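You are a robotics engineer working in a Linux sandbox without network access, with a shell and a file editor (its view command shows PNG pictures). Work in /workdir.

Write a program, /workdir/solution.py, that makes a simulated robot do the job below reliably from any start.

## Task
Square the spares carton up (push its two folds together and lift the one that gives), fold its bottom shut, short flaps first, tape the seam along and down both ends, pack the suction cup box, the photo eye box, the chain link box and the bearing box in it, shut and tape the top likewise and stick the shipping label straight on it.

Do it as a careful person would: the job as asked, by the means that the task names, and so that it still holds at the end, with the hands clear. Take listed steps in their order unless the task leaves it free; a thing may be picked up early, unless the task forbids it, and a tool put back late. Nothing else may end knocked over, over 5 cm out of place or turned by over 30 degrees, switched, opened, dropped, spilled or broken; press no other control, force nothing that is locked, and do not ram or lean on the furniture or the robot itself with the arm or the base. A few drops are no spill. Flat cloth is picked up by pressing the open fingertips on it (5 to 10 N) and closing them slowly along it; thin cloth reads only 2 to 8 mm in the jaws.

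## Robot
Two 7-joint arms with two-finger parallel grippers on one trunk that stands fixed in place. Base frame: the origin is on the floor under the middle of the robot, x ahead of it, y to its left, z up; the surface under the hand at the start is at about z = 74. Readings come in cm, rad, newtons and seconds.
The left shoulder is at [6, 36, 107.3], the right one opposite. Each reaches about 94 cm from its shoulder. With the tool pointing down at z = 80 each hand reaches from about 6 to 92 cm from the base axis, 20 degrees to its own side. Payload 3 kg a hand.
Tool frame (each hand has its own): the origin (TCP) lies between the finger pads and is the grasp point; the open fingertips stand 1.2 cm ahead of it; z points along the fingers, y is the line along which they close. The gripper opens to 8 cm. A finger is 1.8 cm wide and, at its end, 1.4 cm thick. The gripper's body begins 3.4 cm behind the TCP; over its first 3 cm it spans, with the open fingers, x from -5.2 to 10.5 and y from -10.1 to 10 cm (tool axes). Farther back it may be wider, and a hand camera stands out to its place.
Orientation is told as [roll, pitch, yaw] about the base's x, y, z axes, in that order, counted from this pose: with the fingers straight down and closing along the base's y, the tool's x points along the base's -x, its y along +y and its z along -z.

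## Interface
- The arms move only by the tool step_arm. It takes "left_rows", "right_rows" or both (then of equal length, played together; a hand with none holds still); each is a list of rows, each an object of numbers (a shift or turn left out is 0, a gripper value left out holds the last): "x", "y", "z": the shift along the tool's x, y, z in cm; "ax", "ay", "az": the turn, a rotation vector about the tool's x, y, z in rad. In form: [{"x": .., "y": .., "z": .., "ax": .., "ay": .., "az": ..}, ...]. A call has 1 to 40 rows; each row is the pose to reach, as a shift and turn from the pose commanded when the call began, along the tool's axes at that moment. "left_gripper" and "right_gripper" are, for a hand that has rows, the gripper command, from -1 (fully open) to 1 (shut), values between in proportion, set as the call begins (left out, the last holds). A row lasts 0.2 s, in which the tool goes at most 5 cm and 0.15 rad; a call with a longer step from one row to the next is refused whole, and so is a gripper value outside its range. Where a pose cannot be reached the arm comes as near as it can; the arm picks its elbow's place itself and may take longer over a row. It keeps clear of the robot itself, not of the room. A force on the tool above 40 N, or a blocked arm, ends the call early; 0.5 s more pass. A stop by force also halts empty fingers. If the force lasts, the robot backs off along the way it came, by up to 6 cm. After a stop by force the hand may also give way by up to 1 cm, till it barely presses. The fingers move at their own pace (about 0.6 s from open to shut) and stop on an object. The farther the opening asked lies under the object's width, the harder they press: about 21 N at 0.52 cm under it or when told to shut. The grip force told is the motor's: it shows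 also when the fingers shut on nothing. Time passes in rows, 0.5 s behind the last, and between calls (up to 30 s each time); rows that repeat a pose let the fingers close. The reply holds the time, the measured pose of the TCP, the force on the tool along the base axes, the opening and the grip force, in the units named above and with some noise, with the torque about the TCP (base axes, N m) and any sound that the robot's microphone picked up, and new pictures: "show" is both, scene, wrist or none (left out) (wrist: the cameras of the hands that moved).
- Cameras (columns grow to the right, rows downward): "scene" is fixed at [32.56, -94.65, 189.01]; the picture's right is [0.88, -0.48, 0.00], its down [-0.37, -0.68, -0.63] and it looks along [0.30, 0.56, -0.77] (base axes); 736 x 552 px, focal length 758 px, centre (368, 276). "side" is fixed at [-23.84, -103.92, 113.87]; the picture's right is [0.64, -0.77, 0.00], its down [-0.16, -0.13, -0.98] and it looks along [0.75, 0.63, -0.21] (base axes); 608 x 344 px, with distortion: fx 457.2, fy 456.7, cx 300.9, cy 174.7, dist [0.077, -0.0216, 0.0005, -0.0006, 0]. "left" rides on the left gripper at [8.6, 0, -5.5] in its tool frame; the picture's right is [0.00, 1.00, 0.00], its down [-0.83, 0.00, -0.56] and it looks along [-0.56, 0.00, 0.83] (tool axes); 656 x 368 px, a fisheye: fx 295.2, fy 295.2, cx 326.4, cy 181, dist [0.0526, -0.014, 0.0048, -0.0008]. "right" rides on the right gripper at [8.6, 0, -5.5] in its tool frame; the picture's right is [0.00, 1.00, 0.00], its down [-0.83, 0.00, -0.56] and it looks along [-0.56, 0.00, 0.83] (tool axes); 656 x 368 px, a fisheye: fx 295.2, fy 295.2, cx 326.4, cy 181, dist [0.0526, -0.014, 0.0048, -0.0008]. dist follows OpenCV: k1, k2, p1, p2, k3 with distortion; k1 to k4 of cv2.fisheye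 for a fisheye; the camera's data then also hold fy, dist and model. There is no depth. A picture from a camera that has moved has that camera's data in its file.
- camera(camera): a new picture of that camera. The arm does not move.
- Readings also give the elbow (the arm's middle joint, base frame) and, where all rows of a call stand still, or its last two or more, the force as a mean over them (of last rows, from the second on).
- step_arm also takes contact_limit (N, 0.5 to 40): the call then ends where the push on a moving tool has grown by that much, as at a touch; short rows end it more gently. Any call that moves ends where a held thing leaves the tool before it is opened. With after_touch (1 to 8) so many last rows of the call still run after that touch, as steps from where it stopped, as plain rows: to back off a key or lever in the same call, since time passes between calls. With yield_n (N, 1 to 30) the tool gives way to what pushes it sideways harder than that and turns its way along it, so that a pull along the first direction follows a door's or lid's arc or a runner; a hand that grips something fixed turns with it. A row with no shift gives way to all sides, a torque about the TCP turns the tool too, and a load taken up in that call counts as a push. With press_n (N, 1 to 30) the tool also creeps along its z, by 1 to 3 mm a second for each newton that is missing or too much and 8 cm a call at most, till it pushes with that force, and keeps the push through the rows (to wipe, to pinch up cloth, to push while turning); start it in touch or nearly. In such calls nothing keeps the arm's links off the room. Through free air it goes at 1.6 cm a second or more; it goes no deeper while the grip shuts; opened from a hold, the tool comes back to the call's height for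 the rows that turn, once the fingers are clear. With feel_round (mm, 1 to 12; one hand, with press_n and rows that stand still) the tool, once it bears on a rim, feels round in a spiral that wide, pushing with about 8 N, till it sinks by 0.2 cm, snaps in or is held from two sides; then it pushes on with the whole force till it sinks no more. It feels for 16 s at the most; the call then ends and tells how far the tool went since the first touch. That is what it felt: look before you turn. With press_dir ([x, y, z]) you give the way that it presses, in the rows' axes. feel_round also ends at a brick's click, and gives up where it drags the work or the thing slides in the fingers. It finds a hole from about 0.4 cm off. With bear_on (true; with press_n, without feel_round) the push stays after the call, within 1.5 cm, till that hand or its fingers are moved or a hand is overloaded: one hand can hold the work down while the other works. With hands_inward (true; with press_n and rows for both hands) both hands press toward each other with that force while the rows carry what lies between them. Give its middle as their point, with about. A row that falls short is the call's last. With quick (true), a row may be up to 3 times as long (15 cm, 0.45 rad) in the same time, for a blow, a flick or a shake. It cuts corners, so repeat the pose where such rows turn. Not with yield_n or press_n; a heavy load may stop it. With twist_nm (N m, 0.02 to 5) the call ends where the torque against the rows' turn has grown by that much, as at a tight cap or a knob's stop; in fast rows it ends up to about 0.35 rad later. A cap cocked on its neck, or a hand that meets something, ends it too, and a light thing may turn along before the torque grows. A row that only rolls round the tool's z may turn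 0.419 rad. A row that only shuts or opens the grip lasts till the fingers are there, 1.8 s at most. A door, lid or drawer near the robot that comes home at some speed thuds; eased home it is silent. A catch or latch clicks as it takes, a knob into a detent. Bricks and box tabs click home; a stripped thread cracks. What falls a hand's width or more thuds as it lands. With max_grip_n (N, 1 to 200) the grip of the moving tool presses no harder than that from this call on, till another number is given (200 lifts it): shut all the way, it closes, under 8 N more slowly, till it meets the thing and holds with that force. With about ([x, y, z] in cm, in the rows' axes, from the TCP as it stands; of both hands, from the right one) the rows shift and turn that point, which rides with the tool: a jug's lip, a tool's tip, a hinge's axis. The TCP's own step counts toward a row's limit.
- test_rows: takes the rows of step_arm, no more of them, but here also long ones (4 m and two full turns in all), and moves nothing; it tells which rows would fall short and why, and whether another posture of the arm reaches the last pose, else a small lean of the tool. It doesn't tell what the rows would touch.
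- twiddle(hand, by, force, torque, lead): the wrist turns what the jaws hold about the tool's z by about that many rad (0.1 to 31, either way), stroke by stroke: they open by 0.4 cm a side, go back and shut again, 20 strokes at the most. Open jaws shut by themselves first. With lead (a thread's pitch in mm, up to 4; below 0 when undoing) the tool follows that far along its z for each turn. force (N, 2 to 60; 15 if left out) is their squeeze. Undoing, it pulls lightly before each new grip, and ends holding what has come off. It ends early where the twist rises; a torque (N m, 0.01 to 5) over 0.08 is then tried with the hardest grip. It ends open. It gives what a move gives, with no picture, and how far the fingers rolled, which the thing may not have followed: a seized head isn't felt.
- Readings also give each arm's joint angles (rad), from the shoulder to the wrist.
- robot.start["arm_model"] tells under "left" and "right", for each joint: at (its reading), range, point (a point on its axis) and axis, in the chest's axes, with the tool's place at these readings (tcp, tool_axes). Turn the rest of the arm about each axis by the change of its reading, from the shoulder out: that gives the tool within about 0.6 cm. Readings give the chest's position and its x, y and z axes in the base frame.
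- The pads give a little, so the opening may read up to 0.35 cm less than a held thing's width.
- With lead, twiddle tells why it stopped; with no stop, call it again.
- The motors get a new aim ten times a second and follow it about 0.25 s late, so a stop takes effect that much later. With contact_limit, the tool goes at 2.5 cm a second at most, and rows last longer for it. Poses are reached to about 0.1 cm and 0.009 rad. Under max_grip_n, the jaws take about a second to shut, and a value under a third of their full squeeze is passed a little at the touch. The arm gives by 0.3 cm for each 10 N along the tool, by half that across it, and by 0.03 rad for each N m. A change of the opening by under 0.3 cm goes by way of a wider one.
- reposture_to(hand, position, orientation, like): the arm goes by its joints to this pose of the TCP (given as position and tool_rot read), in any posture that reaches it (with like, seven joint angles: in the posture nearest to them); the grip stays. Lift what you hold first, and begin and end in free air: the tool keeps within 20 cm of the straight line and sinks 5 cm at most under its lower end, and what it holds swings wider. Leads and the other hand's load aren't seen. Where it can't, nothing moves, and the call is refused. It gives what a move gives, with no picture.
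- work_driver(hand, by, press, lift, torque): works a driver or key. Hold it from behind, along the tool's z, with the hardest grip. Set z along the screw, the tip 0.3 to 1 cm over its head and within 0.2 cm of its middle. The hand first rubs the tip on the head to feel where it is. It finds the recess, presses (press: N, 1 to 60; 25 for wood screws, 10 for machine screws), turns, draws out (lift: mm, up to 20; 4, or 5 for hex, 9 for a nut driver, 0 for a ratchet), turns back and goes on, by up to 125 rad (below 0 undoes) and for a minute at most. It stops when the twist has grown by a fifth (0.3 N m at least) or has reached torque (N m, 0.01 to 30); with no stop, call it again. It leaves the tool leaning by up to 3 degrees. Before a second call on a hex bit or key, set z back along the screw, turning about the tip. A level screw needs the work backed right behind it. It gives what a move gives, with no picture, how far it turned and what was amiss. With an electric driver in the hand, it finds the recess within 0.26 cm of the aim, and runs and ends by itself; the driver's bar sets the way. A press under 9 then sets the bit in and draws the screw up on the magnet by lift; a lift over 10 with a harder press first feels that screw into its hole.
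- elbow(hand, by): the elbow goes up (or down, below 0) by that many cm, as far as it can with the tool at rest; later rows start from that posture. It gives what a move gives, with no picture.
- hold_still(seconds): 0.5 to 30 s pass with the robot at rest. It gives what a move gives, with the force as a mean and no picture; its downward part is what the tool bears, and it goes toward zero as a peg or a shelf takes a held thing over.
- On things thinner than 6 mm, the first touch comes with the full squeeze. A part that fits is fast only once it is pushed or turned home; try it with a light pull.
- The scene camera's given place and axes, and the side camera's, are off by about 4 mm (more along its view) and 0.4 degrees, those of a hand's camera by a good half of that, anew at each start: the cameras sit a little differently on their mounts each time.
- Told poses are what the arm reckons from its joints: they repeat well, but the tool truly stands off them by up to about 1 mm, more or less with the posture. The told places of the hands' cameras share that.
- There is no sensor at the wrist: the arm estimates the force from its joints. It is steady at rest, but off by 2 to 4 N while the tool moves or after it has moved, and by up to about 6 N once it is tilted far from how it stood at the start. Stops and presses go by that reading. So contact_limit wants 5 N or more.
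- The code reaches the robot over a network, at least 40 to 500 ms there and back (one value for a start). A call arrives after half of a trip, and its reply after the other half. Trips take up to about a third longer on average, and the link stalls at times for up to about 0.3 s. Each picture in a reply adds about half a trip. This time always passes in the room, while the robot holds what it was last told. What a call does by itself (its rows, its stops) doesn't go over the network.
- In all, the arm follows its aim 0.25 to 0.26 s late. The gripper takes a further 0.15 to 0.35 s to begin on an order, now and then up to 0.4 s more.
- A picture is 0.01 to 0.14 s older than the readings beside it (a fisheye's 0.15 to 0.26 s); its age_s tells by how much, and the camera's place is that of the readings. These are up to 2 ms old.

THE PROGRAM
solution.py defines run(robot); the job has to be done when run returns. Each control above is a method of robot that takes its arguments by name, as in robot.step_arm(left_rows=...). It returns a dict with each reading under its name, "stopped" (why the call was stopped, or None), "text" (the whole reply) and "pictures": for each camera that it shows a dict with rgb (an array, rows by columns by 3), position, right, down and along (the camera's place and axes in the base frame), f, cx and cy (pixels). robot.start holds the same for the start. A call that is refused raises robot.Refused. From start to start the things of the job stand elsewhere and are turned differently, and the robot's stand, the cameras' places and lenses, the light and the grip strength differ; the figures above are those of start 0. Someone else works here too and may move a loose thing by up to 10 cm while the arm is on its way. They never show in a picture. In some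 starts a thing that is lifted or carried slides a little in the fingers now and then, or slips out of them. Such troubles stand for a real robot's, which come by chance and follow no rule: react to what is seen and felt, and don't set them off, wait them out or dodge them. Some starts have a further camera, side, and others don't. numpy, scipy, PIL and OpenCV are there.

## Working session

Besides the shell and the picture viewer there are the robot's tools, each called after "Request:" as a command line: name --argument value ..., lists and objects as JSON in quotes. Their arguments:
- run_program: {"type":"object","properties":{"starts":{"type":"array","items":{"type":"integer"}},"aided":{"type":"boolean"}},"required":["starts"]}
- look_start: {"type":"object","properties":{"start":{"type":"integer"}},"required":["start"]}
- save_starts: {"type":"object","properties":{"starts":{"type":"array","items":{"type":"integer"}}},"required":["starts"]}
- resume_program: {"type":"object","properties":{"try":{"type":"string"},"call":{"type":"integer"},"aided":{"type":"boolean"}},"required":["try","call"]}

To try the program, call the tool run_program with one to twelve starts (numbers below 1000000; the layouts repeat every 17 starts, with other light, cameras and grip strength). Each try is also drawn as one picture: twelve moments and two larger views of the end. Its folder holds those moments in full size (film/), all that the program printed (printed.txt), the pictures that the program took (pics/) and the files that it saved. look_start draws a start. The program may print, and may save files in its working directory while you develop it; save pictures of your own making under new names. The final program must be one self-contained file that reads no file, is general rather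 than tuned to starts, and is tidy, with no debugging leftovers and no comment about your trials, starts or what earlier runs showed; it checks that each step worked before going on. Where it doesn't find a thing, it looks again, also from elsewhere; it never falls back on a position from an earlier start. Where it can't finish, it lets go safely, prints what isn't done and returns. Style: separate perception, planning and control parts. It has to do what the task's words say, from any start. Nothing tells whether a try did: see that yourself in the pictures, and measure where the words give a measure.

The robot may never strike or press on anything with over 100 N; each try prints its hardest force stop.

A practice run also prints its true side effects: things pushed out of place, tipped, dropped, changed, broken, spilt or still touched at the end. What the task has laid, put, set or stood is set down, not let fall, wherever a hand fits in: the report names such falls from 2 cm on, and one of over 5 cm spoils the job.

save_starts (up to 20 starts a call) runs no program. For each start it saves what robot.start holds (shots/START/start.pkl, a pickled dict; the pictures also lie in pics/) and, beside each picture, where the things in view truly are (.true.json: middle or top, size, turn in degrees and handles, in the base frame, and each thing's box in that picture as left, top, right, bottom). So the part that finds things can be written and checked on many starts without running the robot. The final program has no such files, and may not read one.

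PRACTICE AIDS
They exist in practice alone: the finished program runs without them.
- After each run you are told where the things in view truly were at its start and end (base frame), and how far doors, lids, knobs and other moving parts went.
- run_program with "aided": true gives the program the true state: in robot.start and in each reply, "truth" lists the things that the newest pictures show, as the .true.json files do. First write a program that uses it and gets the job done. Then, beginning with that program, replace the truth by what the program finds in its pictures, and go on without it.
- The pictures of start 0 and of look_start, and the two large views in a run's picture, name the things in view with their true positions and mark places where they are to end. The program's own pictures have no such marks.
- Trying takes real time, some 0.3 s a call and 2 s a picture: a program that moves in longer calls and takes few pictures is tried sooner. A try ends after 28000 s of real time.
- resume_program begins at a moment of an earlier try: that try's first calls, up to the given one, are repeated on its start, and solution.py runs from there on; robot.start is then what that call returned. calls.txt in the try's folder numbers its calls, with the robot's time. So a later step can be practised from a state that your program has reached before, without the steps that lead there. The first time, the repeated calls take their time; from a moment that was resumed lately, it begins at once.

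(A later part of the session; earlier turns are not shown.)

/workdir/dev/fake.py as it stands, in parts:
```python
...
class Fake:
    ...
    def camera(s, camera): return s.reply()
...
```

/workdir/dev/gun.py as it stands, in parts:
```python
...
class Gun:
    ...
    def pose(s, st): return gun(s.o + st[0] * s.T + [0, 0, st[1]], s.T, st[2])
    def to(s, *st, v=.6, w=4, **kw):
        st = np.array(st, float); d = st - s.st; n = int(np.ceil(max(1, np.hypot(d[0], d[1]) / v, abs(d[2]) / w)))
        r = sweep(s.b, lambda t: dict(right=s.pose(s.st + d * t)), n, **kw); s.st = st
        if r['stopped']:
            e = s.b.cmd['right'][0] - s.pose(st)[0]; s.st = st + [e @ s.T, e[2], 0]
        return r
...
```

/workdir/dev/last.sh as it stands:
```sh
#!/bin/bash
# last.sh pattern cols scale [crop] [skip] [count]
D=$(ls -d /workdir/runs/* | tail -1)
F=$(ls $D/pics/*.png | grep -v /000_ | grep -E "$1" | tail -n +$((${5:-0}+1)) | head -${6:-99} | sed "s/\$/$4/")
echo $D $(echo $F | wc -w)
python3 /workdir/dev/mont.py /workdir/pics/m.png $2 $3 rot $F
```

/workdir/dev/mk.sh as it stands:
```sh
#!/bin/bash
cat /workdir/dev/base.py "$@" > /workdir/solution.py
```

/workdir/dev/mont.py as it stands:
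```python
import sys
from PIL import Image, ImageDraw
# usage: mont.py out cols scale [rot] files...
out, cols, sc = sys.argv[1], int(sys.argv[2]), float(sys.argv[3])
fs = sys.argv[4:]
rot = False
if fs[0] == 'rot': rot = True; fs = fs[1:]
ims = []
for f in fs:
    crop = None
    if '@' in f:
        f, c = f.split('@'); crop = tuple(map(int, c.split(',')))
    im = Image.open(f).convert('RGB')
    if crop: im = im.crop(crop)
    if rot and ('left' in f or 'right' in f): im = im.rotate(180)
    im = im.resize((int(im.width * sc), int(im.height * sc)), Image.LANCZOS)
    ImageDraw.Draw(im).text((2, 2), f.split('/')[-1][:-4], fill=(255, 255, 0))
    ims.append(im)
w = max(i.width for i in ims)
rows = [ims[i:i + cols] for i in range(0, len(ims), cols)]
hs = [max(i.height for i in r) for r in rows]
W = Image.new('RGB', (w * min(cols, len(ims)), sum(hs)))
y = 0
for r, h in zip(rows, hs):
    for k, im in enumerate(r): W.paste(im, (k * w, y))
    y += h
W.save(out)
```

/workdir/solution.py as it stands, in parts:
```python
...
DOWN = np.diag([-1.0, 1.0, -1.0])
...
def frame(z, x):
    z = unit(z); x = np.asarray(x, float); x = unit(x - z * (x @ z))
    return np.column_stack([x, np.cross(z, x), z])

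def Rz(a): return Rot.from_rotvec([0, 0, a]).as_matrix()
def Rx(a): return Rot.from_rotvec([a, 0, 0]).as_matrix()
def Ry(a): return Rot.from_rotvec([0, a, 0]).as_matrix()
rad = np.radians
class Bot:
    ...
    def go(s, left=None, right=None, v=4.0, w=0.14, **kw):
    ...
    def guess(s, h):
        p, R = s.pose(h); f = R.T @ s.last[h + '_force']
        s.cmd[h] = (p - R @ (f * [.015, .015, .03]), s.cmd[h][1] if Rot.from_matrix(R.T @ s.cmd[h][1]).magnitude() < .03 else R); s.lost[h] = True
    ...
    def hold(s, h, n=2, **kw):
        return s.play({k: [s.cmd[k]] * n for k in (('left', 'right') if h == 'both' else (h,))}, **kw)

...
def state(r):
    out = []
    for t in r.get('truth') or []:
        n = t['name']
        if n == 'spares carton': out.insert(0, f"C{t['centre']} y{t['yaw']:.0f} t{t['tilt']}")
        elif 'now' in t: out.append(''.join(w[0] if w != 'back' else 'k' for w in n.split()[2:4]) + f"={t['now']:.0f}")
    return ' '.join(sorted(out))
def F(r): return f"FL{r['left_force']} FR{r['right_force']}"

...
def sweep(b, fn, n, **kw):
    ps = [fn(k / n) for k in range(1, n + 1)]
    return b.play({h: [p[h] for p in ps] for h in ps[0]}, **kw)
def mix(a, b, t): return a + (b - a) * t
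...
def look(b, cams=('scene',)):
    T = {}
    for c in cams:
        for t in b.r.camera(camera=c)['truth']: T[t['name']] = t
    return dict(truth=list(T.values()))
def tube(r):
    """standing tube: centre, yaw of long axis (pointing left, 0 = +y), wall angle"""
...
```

Request:
resume_program --try "019_start9" --call 6 --aided true

```text
start 9: the program ran to its end; ended at 43 s after 25 calls; force stops 0; side effects: spares gun is still touched; picture: runs/026_start9/film.png
truly, at the start (base frame, cm): spares carton middle [67.6, -17.3, 74.2], turned -64.0 degrees; suction cup box middle [68.4, 23.1, 75.8], turned 84.0 degrees; spares carton inside top [63.6, -19.3, 81.8], turned -64.0 degrees; photo eye box middle [61.5, 21.6, 75.5], turned 85.0 degrees; chain link box middle [71.0, 8.3, 75.3], turned 150.0 degrees; bearing box middle [77.5, 23.3, 75.7], turned 38.0 degrees; shipping label middle [89.0, 14.4, 81.5], turned -87.0 degrees; spares carton back bottom flap middle [66.2, -34.7, 75.1], turned to 0.0 degrees (shut 90.0, open 0.0); spares carton front bottom flap middle [59.6, -21.2, 74.2], turned to 0.0 degrees (shut 90.0, open 0.0); spares carton right bottom flap middle [68.1, -37.6, 74.4], turned to -0.0 degrees (shut 90.0, open 0.0); spares carton left bottom flap middle [58.4, -17.9, 74.8], turned to 0.0 degrees (shut 90.0, open 0.0); spares carton back wall middle [74.2, -30.8, 75.1], turned to 178.0 degrees (shut 90.0, open 0.0); spares carton right wall middle [75.8, -33.9, 74.4], turned to 2.0 degrees (shut 90.0, open 0.0); spares carton left wall middle [66.1, -14.1, 74.8], turned to 2.0 degrees (shut 90.0, open 0.0); spares carton back top flap middle [82.2, -26.8, 75.1], turned to 0.0 degrees (shut 90.0, open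 0.0); spares carton right top flap middle [83.4, -30.2, 74.4], turned to -0.0 degrees (shut 90.0, open 0.0)
truly, at the end (base frame, cm): suction cup box middle [68.4, 23.1, 75.8], turned 84.0 degrees; spares carton inside top [63.7, -19.4, 81.8], turned -64.0 degrees; photo eye box middle [61.5, 21.6, 75.5], turned 85.0 degrees; chain link box middle [71.0, 8.3, 75.3], turned 150.0 degrees; bearing box middle [77.5, 23.3, 75.7], turned 38.0 degrees; shipping label middle [89.0, 14.4, 81.5], turned -87.0 degrees; spares carton left wall middle [66.2, -14.3, 74.8], turned to 2.0 degrees (shut 90.0, open 0.0); spares carton left bottom flap middle [58.6, -18.0, 74.8], turned to 0.0 degrees (shut 90.0, open 0.0); spares carton front bottom flap middle [59.7, -21.4, 74.2], turned to 0.0 degrees (shut 90.0, open 0.0); red tape gun middle [76.3, -37.3, 89.9], turned 113.0 degrees; spares carton left top flap middle [73.8, -10.6, 74.8], turned to 0.4 degrees (shut 90.0, open 0.0); spares carton front top flap middle [75.7, -13.5, 74.2], turned to -0.0 degrees (shut 90.0, open 0.0); spares carton back wall middle [74.3, -30.9, 75.1], turned to 178.0 degrees (shut 90.0, open 0.0); spares carton back bottom flap middle [66.3, -34.8, 75.1], turned to 0.0 degrees (shut 90.0, open 0.0); spares carton right wall middle [75.9, -34.1, 74.4], turned to 2.0 degrees (shut 90.0, open 0.0); spares carton right bottom flap middle [68.2, -37.8, 74.4], turned to 0.2 degrees (shut 90.0, open 0.0)
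truly, parts that move: spares carton back bottom flap turns from 90 (shut) to 0 (open) degrees: 0 at the start, 0 to 0 on the way, 0 at the end; spares carton front bottom flap turns from 90 (shut) to 0 (open) degrees: 0 at the start, 0 to 0 on the way, 0 at the end; spares carton right bottom flap turns from 90 (shut) to 0 (open) degrees: -0 at the start, -0 to 0.2 on the way, 0.2 at the end; spares carton left bottom flap turns from 90 (shut) to 0 (open) degrees: 0 at the start, 0 to 0 on the way, 0 at the end; spares carton back wall turns from 90 (shut) to 0 (open) degrees: 178 at the start, 178 to 178 on the way, 178 at the end; spares carton right wall turns from 90 (shut) to 0 (open) degrees: 2 at the start, 2 to 2 on the way, 2 at the end; spares carton left wall turns from 90 (shut) to 0 (open) degrees: 2 at the start, 2 to 2 on the way, 2 at the end; spares carton back top flap turns from 90 (shut) to 0 (open) degrees: 0 at the start, 0 to 0 on the way, 0 at the end
air [  0.   4. -44.] F[-0.6, -1.7, -4.3] M[0.06, 0.03, 0.2] g2.2 G[79.1, -45.8, 85.6] y109.0 t89 
[-0.34, 0.74, 0.0, 1.55, 1.39, 0.97, 1.92]
touch [  0.    1.3 -44. ] F[-0.1, -1.6, -0.4] M[-0.12, 0.13, 0.17] g2.2 G[79.0, -45.8, 83.0] y110.0 t89 
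press [  0.    0.6 -44. ] F[0.7, -4.0, 8.7] M[0.5, 0.46, 0.2] g2.2 G[79.0, -45.9, 83.0] y110.0 t89 
press [  0.   0. -44.] F[2.3, -6.5, 16.9] M[0.56, 0.6, 0.15] g2.2 G[79.0, -46.0, 82.9] y110.0 t88 
pitch [  0.6   0.6 -15. ] F[1.0, -2.4, 3.2] M[0.63, 0.17, 0.24] g2.23 G[77.2, -40.3, 88.2] y111.0 t89 
pull [  4.    2.5 -15. ] F[-0.7, -1.6, -4.8] M[0.4, 0.05, 0.23] g2.2 G[76.3, -37.3, 89.9] y113.0 t89 
clock: 43.2
left_position: [64.26, -19.13, 81.39]
left_tool_rot: [-0.002, -0.508, -0.911]
left_force: [1.1, -1.2, -0.6]
left_mean force: [1.3, -1.15, -0.52]
left_moment: [-0.01, 0.29, -0.08]
left_finger_gap: 8.0
left_grasp_force: 0.0
left_joint angles: [0.595, 0.983, 0.188, 1.436, -0.147, 0.236, -0.117]
left_elbow: [30.6, 17.48, 118.08]
right_position: [76.47, -37.5, 97.34]
right_tool_rot: [-0.386, 0.81, -3.119]
right_force: [-0.7, -1.6, -4.8]
right_mean force: [-0.64, -1.59, -4.68]
right_moment: [0.4, 0.05, 0.23]
right_finger_gap: 2.2
right_grasp_force: 33.5
right_joint angles: [-0.082, 0.417, 0.061, 1.904, 1.496, 0.403, 1.597]
right_elbow: [26.29, -37.2, 132.81]
right joints allow a turn about the tool's z of: [0.349, -5.236]
chest position: [0.01, -0.01, 107.29]
chest axes: [[1.0, 0.0, -0.0001], [0.0, 1.0, 0.0001], [0.0001, -0.0001, 1.0]]
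```

```bash
cd /workdir && bash dev/last.sh left 2 1.2 "" 0 6
```

```text
/workdir/runs/026_start9 6
```

View /workdir/pics/m.png

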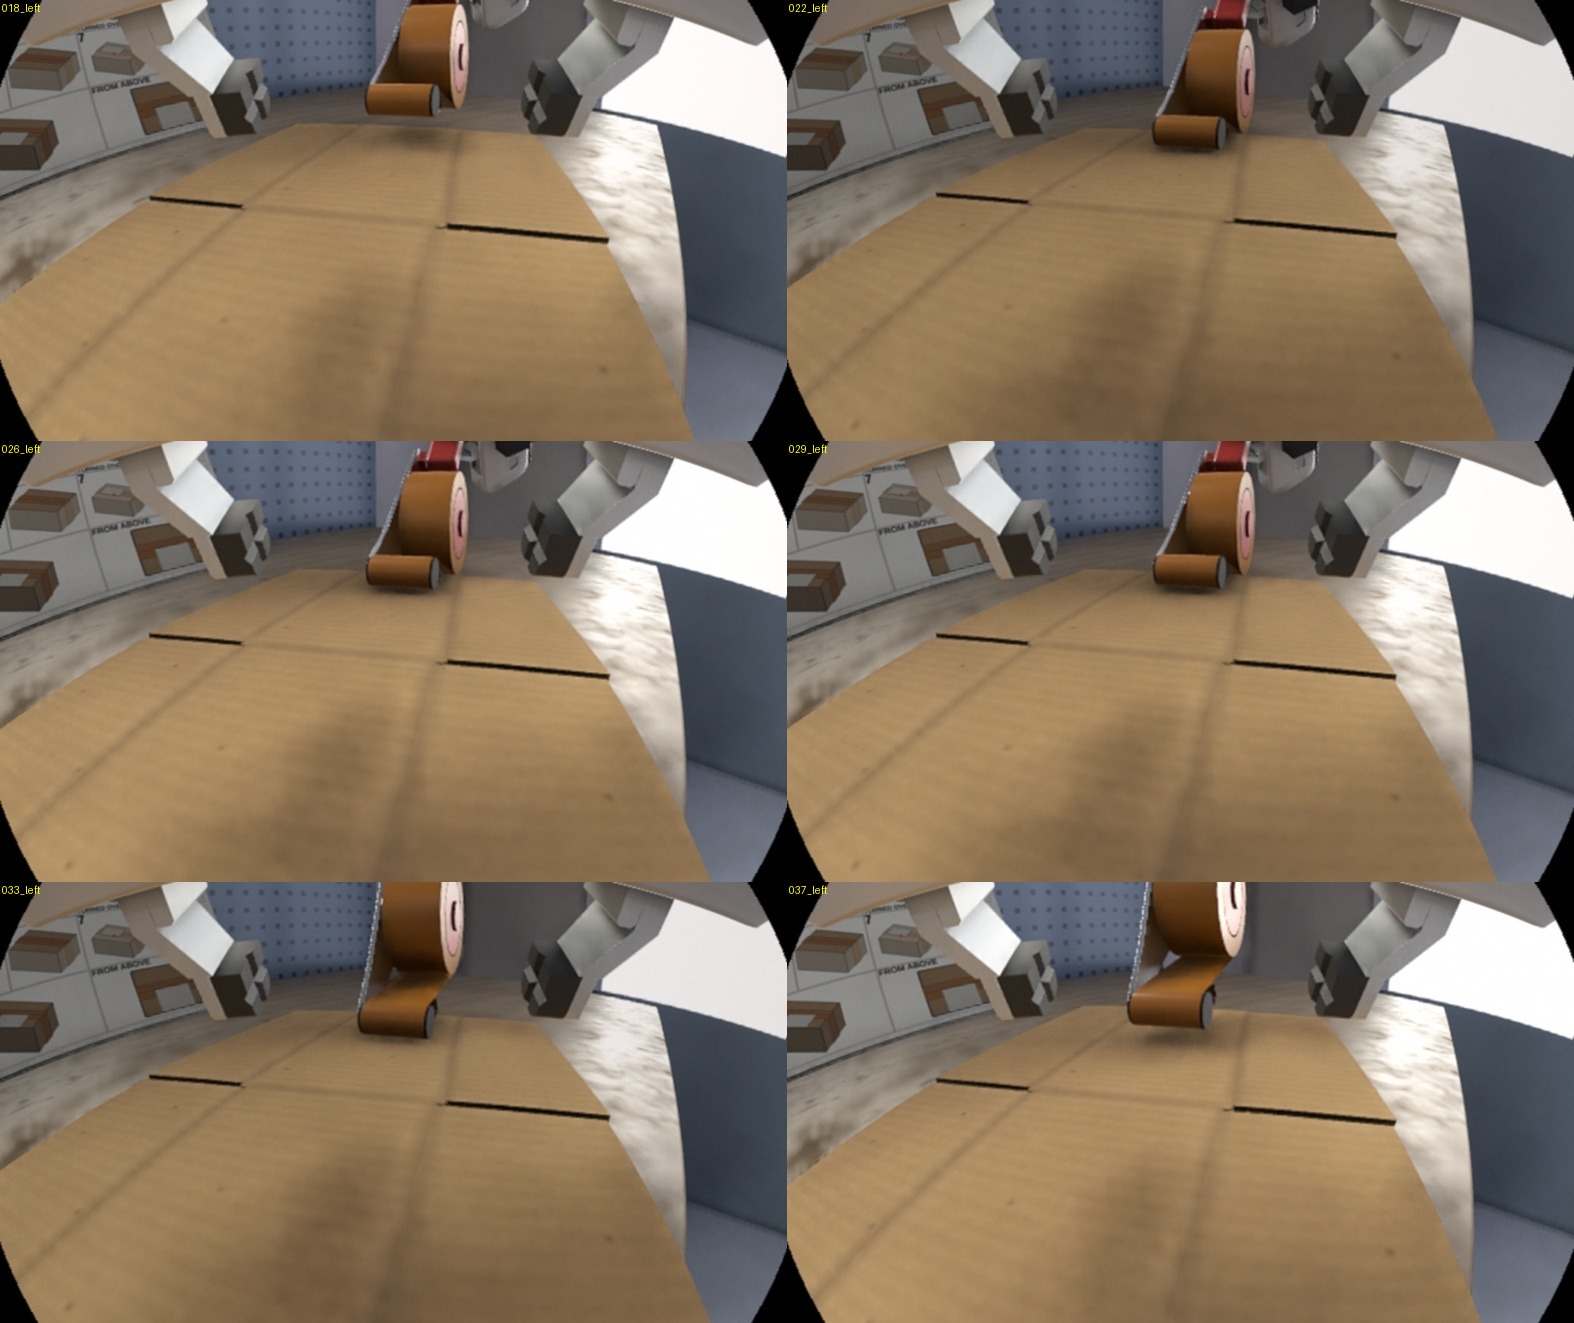

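```bash
cd /workdir && ls pics | head -60; ls runs/005_start9/pics/*.png; cat runs/005_start9/printed.txt | head -30; python -c "
import json,glob
for f in glob.glob('shots/11/pics/*.true.json'):
  d=json.load(open(f))
  for t in d['things']:
    if 'gun' in t['name'] or 'tape' in t['name']: print(t)
"
```

```text
m.png
m2.png
sheet0.png
sheet1.png
sheet2.png
runs/005_start9/pics/000_left.png
runs/005_start9/pics/000_right.png
runs/005_start9/pics/000_scene.png
runs/005_start9/pics/000_side.png
runs/005_start9/pics/003_right.png
runs/005_start9/pics/003_scene.png
runs/005_start9/pics/004_right.png
runs/005_start9/pics/005_right.png
runs/005_start9/pics/005_scene.png
runs/005_start9/pics/006_left.png
runs/005_start9/pics/007_left.png
runs/005_start9/pics/008_left.png
runs/005_start9/pics/010_left.png
runs/005_start9/pics/011_left.png
runs/005_start9/pics/012_left.png
runs/005_start9/pics/014_left.png
runs/005_start9/pics/015_left.png
runs/005_start9/pics/017_left.png
runs/005_start9/pics/017_scene.png
2.2 33.0 [-1.7, -1.3, 2.0] [0.1, 0.19, 0.16] ([86.3, -52.7, 76.9], -12.0, 0, [[76.8, -52.5, 76.9]])
2.2 33.1 [-0.7, -0.1, -4.5] [0.18, 0.21, 0.09] ([81.2, -52.7, 91.8], -12.0, 0, [[71.7, -52.5, 91.9]])
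2.2 32.6 [-0.5, -1.3, -5.6] [-0.01, 0.04, 0.08] ([56.3, -9.2, 95.0], 60.0, 1, [[53.1, -18.2, 95.1]])
call 6 left REACH row 10 (row 10: the arm is stretched; short by 3.9 cm and 0.07 rad)
2.2 32.7 [0.0, -1.4, -4.6] [0.02, 0.09, 0.19] ([56.3, -9.3, 95.0], 60.0, 1, [[53.1, -18.3, 95.1]])
call 7 left REACH row 1 (row 1: the arm is stretched; short by 3.5 cm and 0.052 rad)
2.2 32.8 [-0.3, -0.8, -4.2] [-0.08, 0.14, 0.19] ([56.3, -9.2, 94.9], 60.0, 1, [[53.1, -18.2, 95.1]])
```

```bash
cd /workdir && P=runs/005_start9/pics; python3 dev/mont.py pics/m.png 2 1.3 $P/003_right.png $P/004_right.png $P/006_left.png $P/008_left.png $P/011_left.png $P/014_left.png
```

```text
(no output)
```

View /workdir/pics/m.png

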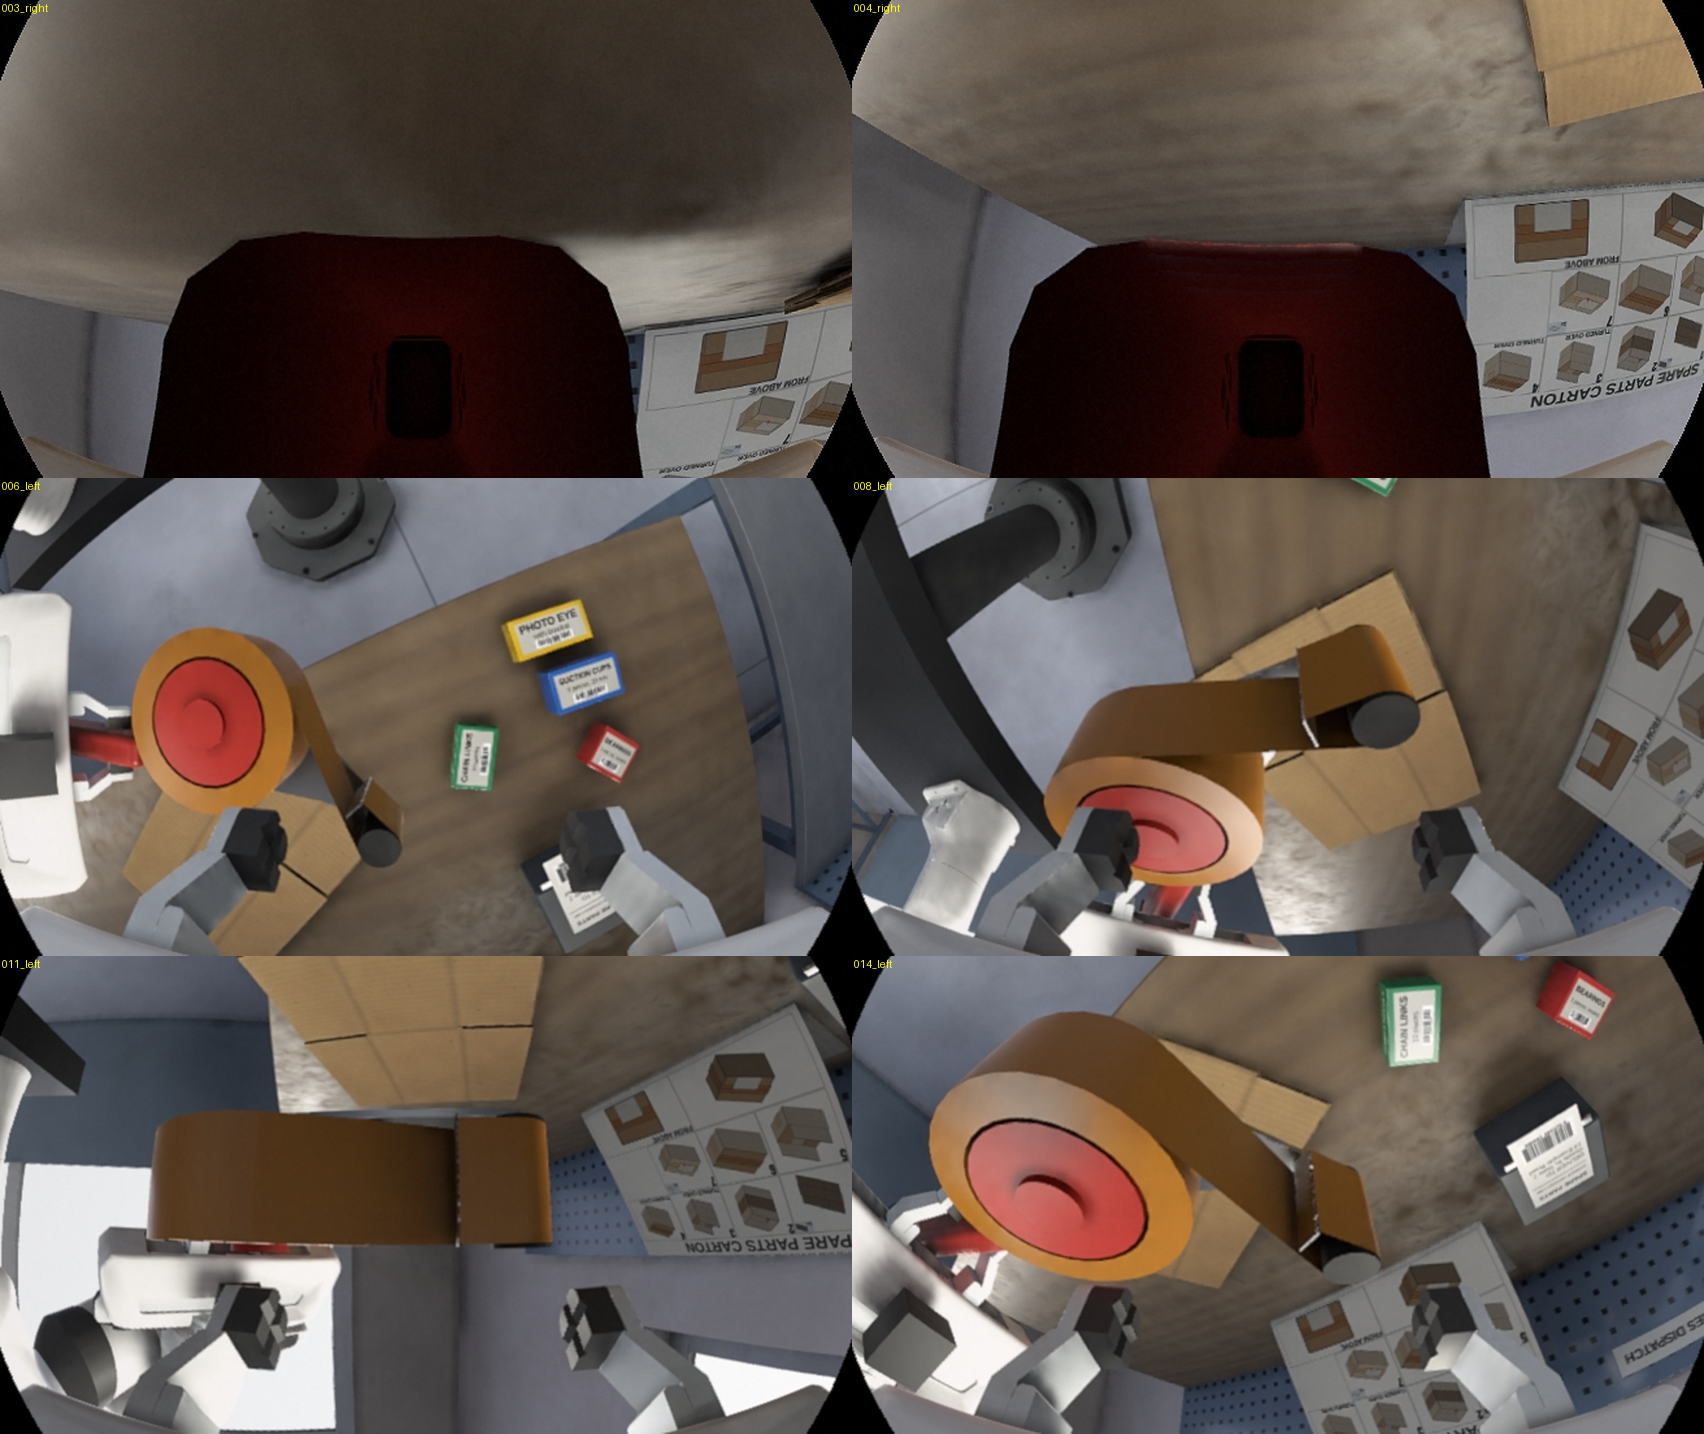

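```bash
cd /workdir && tail -22 runs/024_start11/solution.py; tail -5 runs/024_start11/printed.txt; python -c "
import json,glob
d=json.load(open(glob.glob('shots/11/pics/*scene.true.json')[0]))
for t in d['things']: 
  if 'flap' not in t['name']: print(t)" | cut -c1-260
```

```text
    s = np.interp(phi, rad([35, 80]), [0, 1])
    p = np.array([7.67 * k, 4 * k, 5.07]) + (7.5 - dl - .9 * s) * u + (.17 + s * .9 * abs(R[:, 0] @ n)) * n - (1.2 + up) * R[:, 2]
    return {h: (c + C @ p, C @ R)}
def run(robot):
    b = Bot(robot); c = np.array([65.3, -14.1, 86.6]); A = rad(58); C = Rz(A)
    RR = C @ frame([0, 0, -1], [-1, 0, 0]); mid = lambda up: (c + C @ [-4.7, 0, 4.82 + 1.2 + up], RR)
    b.go(left=(b.cmd['left'][0] + [0, 14, 0], b.cmd['left'][1]), left_gripper=.5)
    r = b.go(**edge(c, A, 'left', -1, 0, 3), right=mid(10))
    r = b.go(**edge(c, A, 'left', -1, 0, .5), right=mid(-.3), v=1)
    def fold(h):
        r = b.go(**edge(c, A, h, -1, .4), v=.2); print(F(r))
        for p0, p1 in ((-1, 20), (20, 45), (45, 90)):
            r = sweep(b, lambda t: edge(c, A, h, mix(p0, p1, t), .4), 8, show='scene'); print(F(r), state(r))
    fold('left')
    r = b.go(right=mid(10), v=1.5); b.go(**edge(c, A, 'right', -1, 0, 1), right_gripper=.5)
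    fold('right')
    RL = C @ Rx(rad(-20)) @ frame([0, 0, -1], [0, 1, 0]); hold = lambda up: (c + C @ [0, 3, 5.25 + 1.45 + up], RL)
    b.go(**edge(c, A, 'left', 20, 0, 3), v=1.5)
    r = b.go(**edge(c, A, 'right', 20, 0, 3), v=1.5, show='scene'); print(F(r), state(r))
    b.go(right=(np.array([70, -50, 100.]), Ry(rad(-25)) @ DOWN))
    b.go(left=hold(8), left_gripper=-1)
    r = b.go(left=hold(0), v=.6, show='both'); print(F(r), state(r), Q(r, 'left'))
FL[0.9, 2.1, 2.1] FR[-3.2, -0.1, 9.4] C[61.4, -20.7, 86.6] y-31 t90 fb=18 ft=-0 kb=88 kt=2 kw=88 lb=90 lt=-1 lw=92 rb=90 rw=92
FL[1.9, 1.5, 2.5] FR[-0.6, 1.1, 7.7] C[61.4, -20.8, 86.6] y-31 t90 fb=43 ft=1 kb=88 kt=1 kw=88 lb=90 lt=-1 lw=92 rb=90 rw=92
FL[0.8, 1.0, 2.7] FR[-1.3, 1.0, 4.1] C[61.3, -20.9, 86.6] y-31 t90 fb=87 kb=88 kt=1 kw=88 lb=90 lt=-1 lw=92 rb=90 rt=1 rw=92
FL[1.1, 1.2, -2.2] FR[-0.5, -0.7, -3.6] C[61.0, -21.1, 86.6] y-31 t90 fb=47 ft=1 kb=50 kt=1 kw=90 lb=87 lw=90 rb=87 rt=1 rw=90
FL[1.6, 0.7, 12.8] FR[1.4, 0.0, -0.7] C[61.0, -21.0, 86.6] y-31 t90 fb=80 ft=1 kb=78 kw=90 lb=89 lt=-1 lw=90 rb=89 rw=90 [0.8, 0.6, -0.1, 1.67, 0.01, 0.52, 0.16]
{'name': 'spares carton', 'centre': [65.8, -13.3, 74.2], 'size': [22.0, 10.1, 0.4], 'yaw': -81.0, 'tilt': 0, 'foot_top_z': [74.0, 74.3]}
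{'name': 'suction cup box', 'centre': [63.2, 10.0, 75.8], 'size': [8.5, 4.8, 3.6], 'yaw': 8.0, 'tilt': 0, 'foot_top_z': [74.0, 77.6], 'box': [274, 217, 322, 254]}
{'name': 'spares carton inside', 'top': [61.4, -14.0, 81.8], 'size': [20.8, 13.8], 'yaw': -81.0}
{'name': 'photo eye box', 'centre': [76.2, 8.7, 75.5], 'size': [9.0, 4.4, 3.0], 'yaw': 68.0, 'tilt': 0, 'foot_top_z': [74.0, 77.0], 'box': [348, 214, 383, 259]}
{'name': 'chain link box', 'centre': [61.4, 20.9, 75.3], 'size': [7.0, 4.5, 2.6], 'yaw': 42.0, 'tilt': 0, 'foot_top_z': [74.0, 76.6], 'box': [268, 187, 308, 221]}
{'name': 'bearing box', 'centre': [90.1, -10.8, 75.7], 'size': [5.2, 5.0, 3.4], 'yaw': 54.0, 'tilt': 0, 'foot_top_z': [74.0, 77.4], 'box': [438, 282, 478, 324]}
{'name': 'shipping label', 'centre': [88.7, 12.9, 81.5], 'size': [7.6, 11.4, 0.0], 'yaw': -115.0, 'tilt': 0, 'foot_top_z': [81.4, 81.6], 'box': [394, 177, 461, 211]}
{'name': 'spares carton back wall', 'centre': [68.1, -28.1, 75.1], 'moves': 'turns', 'axis': [-0.99, -0.16, 0.0], 'pivot': [69.9, -38.9, 74.9], 'now': 178.0, 'shut_open': [90.0, 0.0], 'box': [292, 338, 393, 475]}
{'name': 'spares carton right wall', 'centre': [68.7, -31.5, 74.4], 'moves': 'turns', 'axis': [-0.99, -0.16, 0.0], 'pivot': [67.5, -24.1, 74.3], 'now': 2.0, 'shut_open': [90.0, 0.0], 'box': [324, 458, 390, 476]}
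{'name': 'spares carton left wall', 'centre': [65.2, -9.8, 74.8], 'moves': 'turns', 'axis': [-0.99, -0.16, 0.0], 'pivot': [66.4, -17.2, 74.9], 'now': 2.0, 'shut_open': [90.0, 0.0], 'box': [279, 279, 351, 350]}
```

```bash
cd /workdir && cat > dev/e.py <<'E'
def ends(c, a, gap, up=0, tilt=30):
    C = Rz(a); out = {}
    for h, k in (('left', 1), ('right', -1)):
        R = Rx(rad(-k * tilt)) @ frame([0, 0, -1], [0, k, 0])
        out[h] = (c + C @ (np.array([0, k * (11.35 + gap), 1 + up]) - R @ [-.9, 0, 1.2]), C @ R)
    return out
def run(robot):
    b = Bot(robot); c = np.array([64.95, -14.45, 86.6]); A = rad(59)
    b.guess('left')
    b.go(left=(b.cmd['left'][0] + [0, 0, 10], b.cmd['left'][1]), v=1.5)
    b.go(**ends(c, A, 3, 14)); b.go(**ends(c, A, 2, 0), v=2); r = b.go(**ends(c, A, -.25, 0), v=.4); print(F(r))
    c1 = np.array([68, -16, 86.6]); A1 = rad(15)
    r = sweep(b, lambda t: ends(mix(c, c1, t) + [0, 0, min(.6, 6 * t, 6 - 6 * t)], mix(A, A1, t), -.25), 14); print(F(r))
    b.go(**ends(c1, A1, 2, 0), v=.5); r = b.go(**ends(c1, A1, 3, 16), v=2)
    r = look(b); print(state(r)); c, A, _ = tube(r); C = Rz(A); print(c)
    RL = C @ Rx(rad(-20)) @ frame([0, 0, -1], [0, 1, 0]); hold = lambda up: (c + C @ [0, 3, 5.25 + 1.45 + up], RL)
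    b.go(right=(np.array([70, -50, 100.]), Ry(rad(-25)) @ DOWN))
    b.go(left=hold(8)); b.go(left=hold(-.9), v=.6)
    G = Rz(rad(4)); cg = np.array([86.3, -56.2, 76.9]); T = C @ [0, 1, 0]
    b.go(right=(cg + G @ pg + [0, 0, 8], G @ RG), right_gripper=-.3)
    b.go(right=(cg + G @ pg, G @ RG), v=1.5); b.hold('right', 4, right_gripper=1)
    b.go(right=(cg + G @ pg + [0, 0, 22], G @ RG), v=2)
    g = Gun(b, T, [-18, -4.5, -55]); g.o = c + [0, 0, 5.25]; b.go(right=g.pose(g.st), v=2, w=.1)
    def rep(tag='', cam='scene'): r = g.rep(tag, cam); print('   ', r['clock'], r['left_force'], state(r)[:30])
    rep('air')
    g.to(-12.4, -4.5, -55, v=.3); rep('touch')
    g.to(-12, -4.5, -55, v=.3); rep()
    g.to(-12, -.5, -55, v=.3); rep()
    g.to(-12, .6, -45, v=.3); g.to(-11.2, .9, -30, v=.3); g.to(-9, .9, -10, v=.3); rep(); robot.camera(camera='side')
    g.to(-5, .9, 0, v=.4); rep(); robot.camera(camera='left'); robot.camera(camera='side')
E
sh dev/mk.sh dev/gun.py dev/e.py
cd dev && python - <<'E' | grep -E "\[run|array"
import sys; sys.path.insert(0,'..')
from fake import *
import solution
solution.tube=lambda r:(np.array([68,-16,86.6]),np.radians(15),0)
f=Fake(ql=[0.8, 0.6, -0.1, 1.67, 0.01, 0.52, 0.16],verbose=2)
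solution.run(f)
E
```

```text
  [run:189] d26 l m1.12(q6) w60.8 dq0.03
  [run:190] d22 l m0.78(q4) w59.9 dq0.04 r m0.01(q2) w71.9 dq0.72 FAIL43.3
  [run:190] d11 l m0.54(q6) w46.0 dq0.05 r m0.01(q7) w71.9 dq2.14 FAIL47.3
  [run:190] d22 l m0.55(q6) w48.2 dq0.01 r m0.01(q5) w46.4 dq0.75 FAIL47.0
  [run:192] d23 l m0.58(q6) w55.8 dq0.11 r m0.01(q5) w44.1 dq0.04 FAIL44.3
  [run:193] d32 l m0.90(q2) w55.5 dq0.01 r m0.01(q5) w42.9 dq0.02 FAIL38.8
  [run:193] d34 l m0.93(q6) w54.6 dq0.03 r m0.01(q5) w54.1 dq0.09 FAIL38.2
  [run:196] d32 r m0.01(q5) w51.3 dq0.12 FAIL41.4
  [run:197] d27 l m0.89(q2) w65.6 dq0.18
  [run:197] d27 l m0.79(q2) w65.5 dq0.01
  [run:199] d25 r m0.01(q5) w49.1 dq0.13 FAIL39.4
  [run:200] d25 r m0.01(q5) w52.3 dq0.02 FAIL32.4
  [run:200] d25 r m0.01(q5) w52.3 dq0.00 FAIL32.0
  [run:201] d25 r m0.01(q5) w51.4 dq0.04 FAIL34.4
  [run:202] d25 r m0.01(q5) w56.3 dq0.10 FAIL33.2
  [run:205] d25 r m0.01(q5) w56.1 dq0.01 FAIL18.7
  [run:206] d25 r m0.01(q5) w52.7 dq0.01 FAIL17.7
  [run:207] d25 r m0.01(q5) w52.6 dq0.01 FAIL17.6
  [run:208] d25 r m0.01(q5) w52.0 dq0.03 FAIL19.4
  [run:208] d26 r m0.01(q5) w48.8 dq0.05 FAIL22.6
  [run:208] d25 r m0.01(q5) w43.5 dq0.04 FAIL24.0
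  [run:209] d26 r m0.01(q5) w36.4 dq0.02 FAIL25.8
```

```bash
cd /workdir && sed -i 's/tilt=30):/tilt=16):/; s/(11.35 + gap), 1 + up/(11.35 + gap), 3 + up/; s/ends(c, A, 3, 14)); b.go(\*\*ends(c, A, 2, 0), v=2)/ends(c, A, 1.5, 8)); b.go(**ends(c, A, 1.5, 0), v=2)/' dev/e.py && sh dev/mk.sh dev/gun.py dev/e.py
cd dev && cat > /tmp/f.py <<'E'
import sys; sys.path.insert(0,'/workdir'); sys.path.insert(0,'/workdir/dev')
from fake import *
import solution
solution.tube=lambda r:(np.array([68,-16,86.6]),np.radians(15),0)
f=Fake(ql=[0.8, 0.6, -0.1, 1.67, 0.01, 0.52, 0.16],verbose=2)
solution.run(f)
E
python /tmp/f.py | grep -E "\[run|array"
```

```text
  [run:189] d26 l m1.12(q6) w60.8 dq0.03
  [run:190] d23 l m0.98(q4) w60.2 dq0.03 r m0.68(q4) w69.3 dq0.15
  [run:190] d29 l m0.95(q4) w50.2 dq0.04 r m0.82(q2) w69.0 dq0.04
  [run:190] d27 l m0.96(q4) w51.4 dq0.01 r m0.83(q2) w68.0 dq0.02
  [run:192] d27 l m0.99(q6) w58.4 dq0.09 r m0.90(q2) w66.5 dq0.04
  [run:193] d28 l m1.13(q2) w58.1 dq0.02 r m1.16(q2) w58.7 dq0.01
  [run:193] d32 l m1.20(q2) w58.7 dq0.04 r m1.18(q2) w62.0 dq0.04
  [run:196] d35 r m0.95(q4) w60.8 dq0.14
  [run:197] d38 l m1.05(q2) w65.4 dq0.12
  [run:197] d38 l m0.94(q2) w65.3 dq0.01
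  [run:199] d39 r m0.68(q6) w59.6 dq0.14
  [run:200] d40 r m0.59(q6) w61.5 dq0.03
  [run:200] d40 r m0.59(q6) w61.5 dq0.00
  [run:201] d40 r m0.61(q6) w60.9 dq0.05
  [run:202] d42 r m0.24(q7) w58.7 dq0.16
  [run:205] d39 r m0.26(q2) w58.5 dq0.01
  [run:206] d38 r m0.29(q2) w55.2 dq0.01
  [run:207] d38 r m0.29(q2) w55.1 dq0.00
  [run:208] d37 r m0.39(q2) w54.5 dq0.04
  [run:208] d34 r m0.48(q7) w52.9 dq0.07
  [run:208] d26 r m0.58(q7) w50.7 dq0.06
  [run:209] d19 r m0.66(q6) w48.1 dq0.03
```

Request:
resume_program --try "024_start11" --call 64 --aided true

```text
start 11: the program ran to its end; ended at 256 s after 38 calls; force stops 0; side effects: spares carton back bottom is still touched; spares carton front bottom is still touched; spares gun is still touched; picture: runs/027_start11/film.png
truly, at the start (base frame, cm): spares carton middle [65.8, -13.3, 74.2], turned -81.0 degrees; suction cup box middle [63.2, 10.0, 75.8], turned 8.0 degrees; spares carton inside top [61.4, -14.0, 81.8], turned -81.0 degrees; photo eye box middle [76.2, 8.7, 75.5], turned 68.0 degrees; chain link box middle [61.4, 20.9, 75.3], turned 42.0 degrees; bearing box middle [90.1, -10.8, 75.7], turned 54.0 degrees; shipping label middle [88.7, 12.9, 81.5], turned -115.0 degrees; spares carton back bottom flap middle [59.4, -29.5, 75.1], turned to 0.0 degrees (shut 90.0, open 0.0); spares carton right bottom flap middle [60.3, -32.9, 74.4], turned to -0.0 degrees (shut 90.0, open 0.0); spares carton back wall middle [68.1, -28.1, 75.1], turned to 178.0 degrees (shut 90.0, open 0.0); spares carton right wall middle [68.7, -31.5, 74.4], turned to 2.0 degrees (shut 90.0, open 0.0); spares carton front bottom flap middle [57.0, -14.6, 74.2], turned to 0.0 degrees (shut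 90.0, open 0.0); spares carton back top flap middle [76.9, -26.7, 75.1], turned to 0.0 degrees (shut 90.0, open 0.0); spares carton right top flap middle [77.1, -30.2, 74.4], turned to -0.0 degrees (shut 90.0, open 0.0); spares carton left bottom flap middle [56.9, -11.1, 74.8], turned to 0.0 degrees (shut 90.0, open 0.0); spares carton left wall middle [65.2, -9.8, 74.8], turned to 2.0 degrees (shut 90.0, open 0.0)
truly, at the end (base frame, cm): spares carton middle [61.2, -17.8, 86.6], turned -75.0 degrees; suction cup box middle [63.2, 10.0, 75.8], turned 8.0 degrees; spares carton inside top [68.6, -15.9, 91.1], turned -75.0 degrees; photo eye box middle [76.2, 8.7, 75.5], turned 68.0 degrees; chain link box middle [61.4, 20.9, 75.3], turned 42.0 degrees; bearing box middle [90.1, -10.8, 75.7], turned 54.0 degrees; shipping label middle [88.7, 12.9, 81.5], turned -115.0 degrees; spares carton left bottom flap middle [66.8, -8.7, 91.3], turned to 90.0 degrees (shut 90.0, open 0.0); spares carton back bottom flap middle [72.4, -14.9, 91.7], turned to 90.3 degrees (shut 90.0, open 0.0); spares carton front bottom flap middle [64.9, -16.8, 91.7], turned to 90.3 degrees (shut 90.0, open 0.0); red tape gun middle [71.3, -25.7, 107.1], turned 109.0 degrees; spares carton right bottom flap middle [70.5, -23.0, 91.3], turned to 90.0 degrees (shut 90.0, open 0.0); spares carton back wall middle [76.1, -13.9, 86.6], turned to 90.1 degrees (shut 90.0, open 0.0); spares carton left wall middle [65.8, -5.0, 86.6], turned to 89.9 degrees (shut 90.0, open 0.0); spares carton right wall middle [71.5, -26.7, 86.6], turned to 89.9 degrees (shut 90.0, open 0.0); spares carton left top flap middle [65.8, -5.0, 78.1], turned to -1.2 degrees (shut 90.0, open 0.0)
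truly, parts that move: spares carton back bottom flap turns from 90 (shut) to 0 (open) degrees: 0 at the start, 0 to 90.3 on the way, 90.3 at the end; spares carton right bottom flap turns from 90 (shut) to 0 (open) degrees: -0 at the start, -0 to 90 on the way, 90 at the end; spares carton back wall turns from 90 (shut) to 0 (open) degrees: 178 at the start, 90.1 to 178 on the way, 90.1 at the end; spares carton right wall turns from 90 (shut) to 0 (open) degrees: 2 at the start, 2 to 89.9 on the way, 89.9 at the end; spares carton front bottom flap turns from 90 (shut) to 0 (open) degrees: 0 at the start, 0 to 90.3 on the way, 90.3 at the end; spares carton back top flap turns from 90 (shut) to 0 (open) degrees: 0 at the start, 0 to 0.9 on the way, 0.7 at the end; spares carton right top flap turns from 90 (shut) to 0 (open) degrees: -0 at the start, -0 to 0.6 on the way, 0.6 at the end; spares carton left bottom flap turns from 90 (shut) to 0 (open) degrees: 0 at the start, 0 to 90 on the way, 90 at the end
FL[-4.3, 3.1, -0.1] FR[3.1, -4.1, -1.5]
FL[-2.1, 2.6, -0.6] FR[-0.3, -1.7, 0.1]
C[61.1, -18.0, 86.6] y-75 t90 fb=45 ft=1 kb=49 kw=90 lb=87 lt=-1 lw=90 rb=87 rt=1 rw=90
[ 68.51871554 -16.05281618  86.6       ]
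air [-18.   -4.5 -55. ] F[-2.5, -2.7, -5.2] M[0.11, -0.33, 0.14] g2.21 G[77.2, -47.6, 91.4] y104.0 t90 
    233.3 [0.1, 0.6, 11.5] C[61.2, -17.8, 86.6] y-75 t90 
touch [-12.4  -4.5 -55. ] F[-2.6, -0.5, -6.6] M[-0.04, -0.54, -0.12] g2.21 G[75.8, -42.2, 91.3] y104.0 t90 
    238.8 [1.2, 1.4, 10.4] C[61.2, -17.8, 86.6] y-75 t90 
239.9 heard rip
 [-12.   -4.5 -55. ] F[-1.8, -1.1, -6.1] M[-0.22, -0.69, 0.03] g2.21 G[75.7, -41.9, 91.3] y104.0 t90 
    240.9 [1.2, 2.0, 11.4] C[61.2, -17.8, 86.6] y-75 t90 
 [-12.   -0.5 -55. ] F[-3.0, -3.3, -6.9] M[-0.22, -0.41, -0.14] g2.21 G[75.7, -41.9, 95.2] y104.0 t90 
    245.4 [1.3, 2.6, 12.0] C[61.2, -17.8, 86.6] y-75 t90 
250.5 heard rip
 [ -9.    0.9 -10. ] F[0.0, -5.7, 7.2] M[-0.82, -0.78, -0.17] g2.31 G[73.3, -32.8, 106.5] y98.0 t91 
    251.5 [0.3, 1.2, 11.2] C[61.2, -17.8, 86.6] y-75 t90 
254.5 heard snap, rip
 [-5.   0.9  0. ] F[-3.2, -1.0, -1.6] M[0.3, -0.59, 0.04] g2.21 G[71.3, -25.7, 107.1] y109.0 t90 
    255.5 [1.0, 1.8, 11.4] C[61.2, -17.8, 86.6] y-75 t90
```

```bash
cd /workdir; ls runs/027_start11/pics/*.png; tail -24 runs/027_start11/calls.txt | head -8;  P=runs/027_start11/pics; bash dev/last.sh scene 3 2 @200,230,500,480 1 6
```

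```text
runs/027_start11/pics/094_left.png
runs/027_start11/pics/094_scene.png
runs/027_start11/pics/103_scene.png
runs/027_start11/pics/115_scene.png
runs/027_start11/pics/118_scene.png
runs/027_start11/pics/121_scene.png
runs/027_start11/pics/124_scene.png
runs/027_start11/pics/129_scene.png
runs/027_start11/pics/130_side.png
runs/027_start11/pics/133_scene.png
runs/027_start11/pics/134_left.png
runs/027_start11/pics/135_side.png
79 226.3 s step_arm
80 232.3 s step_arm
81 233.3 s step_arm
82 233.4 s camera
83 237.8 s step_arm
84 238.8 s step_arm
85 238.9 s camera
86 239.9 s step_arm
/workdir/runs/027_start11 6
```

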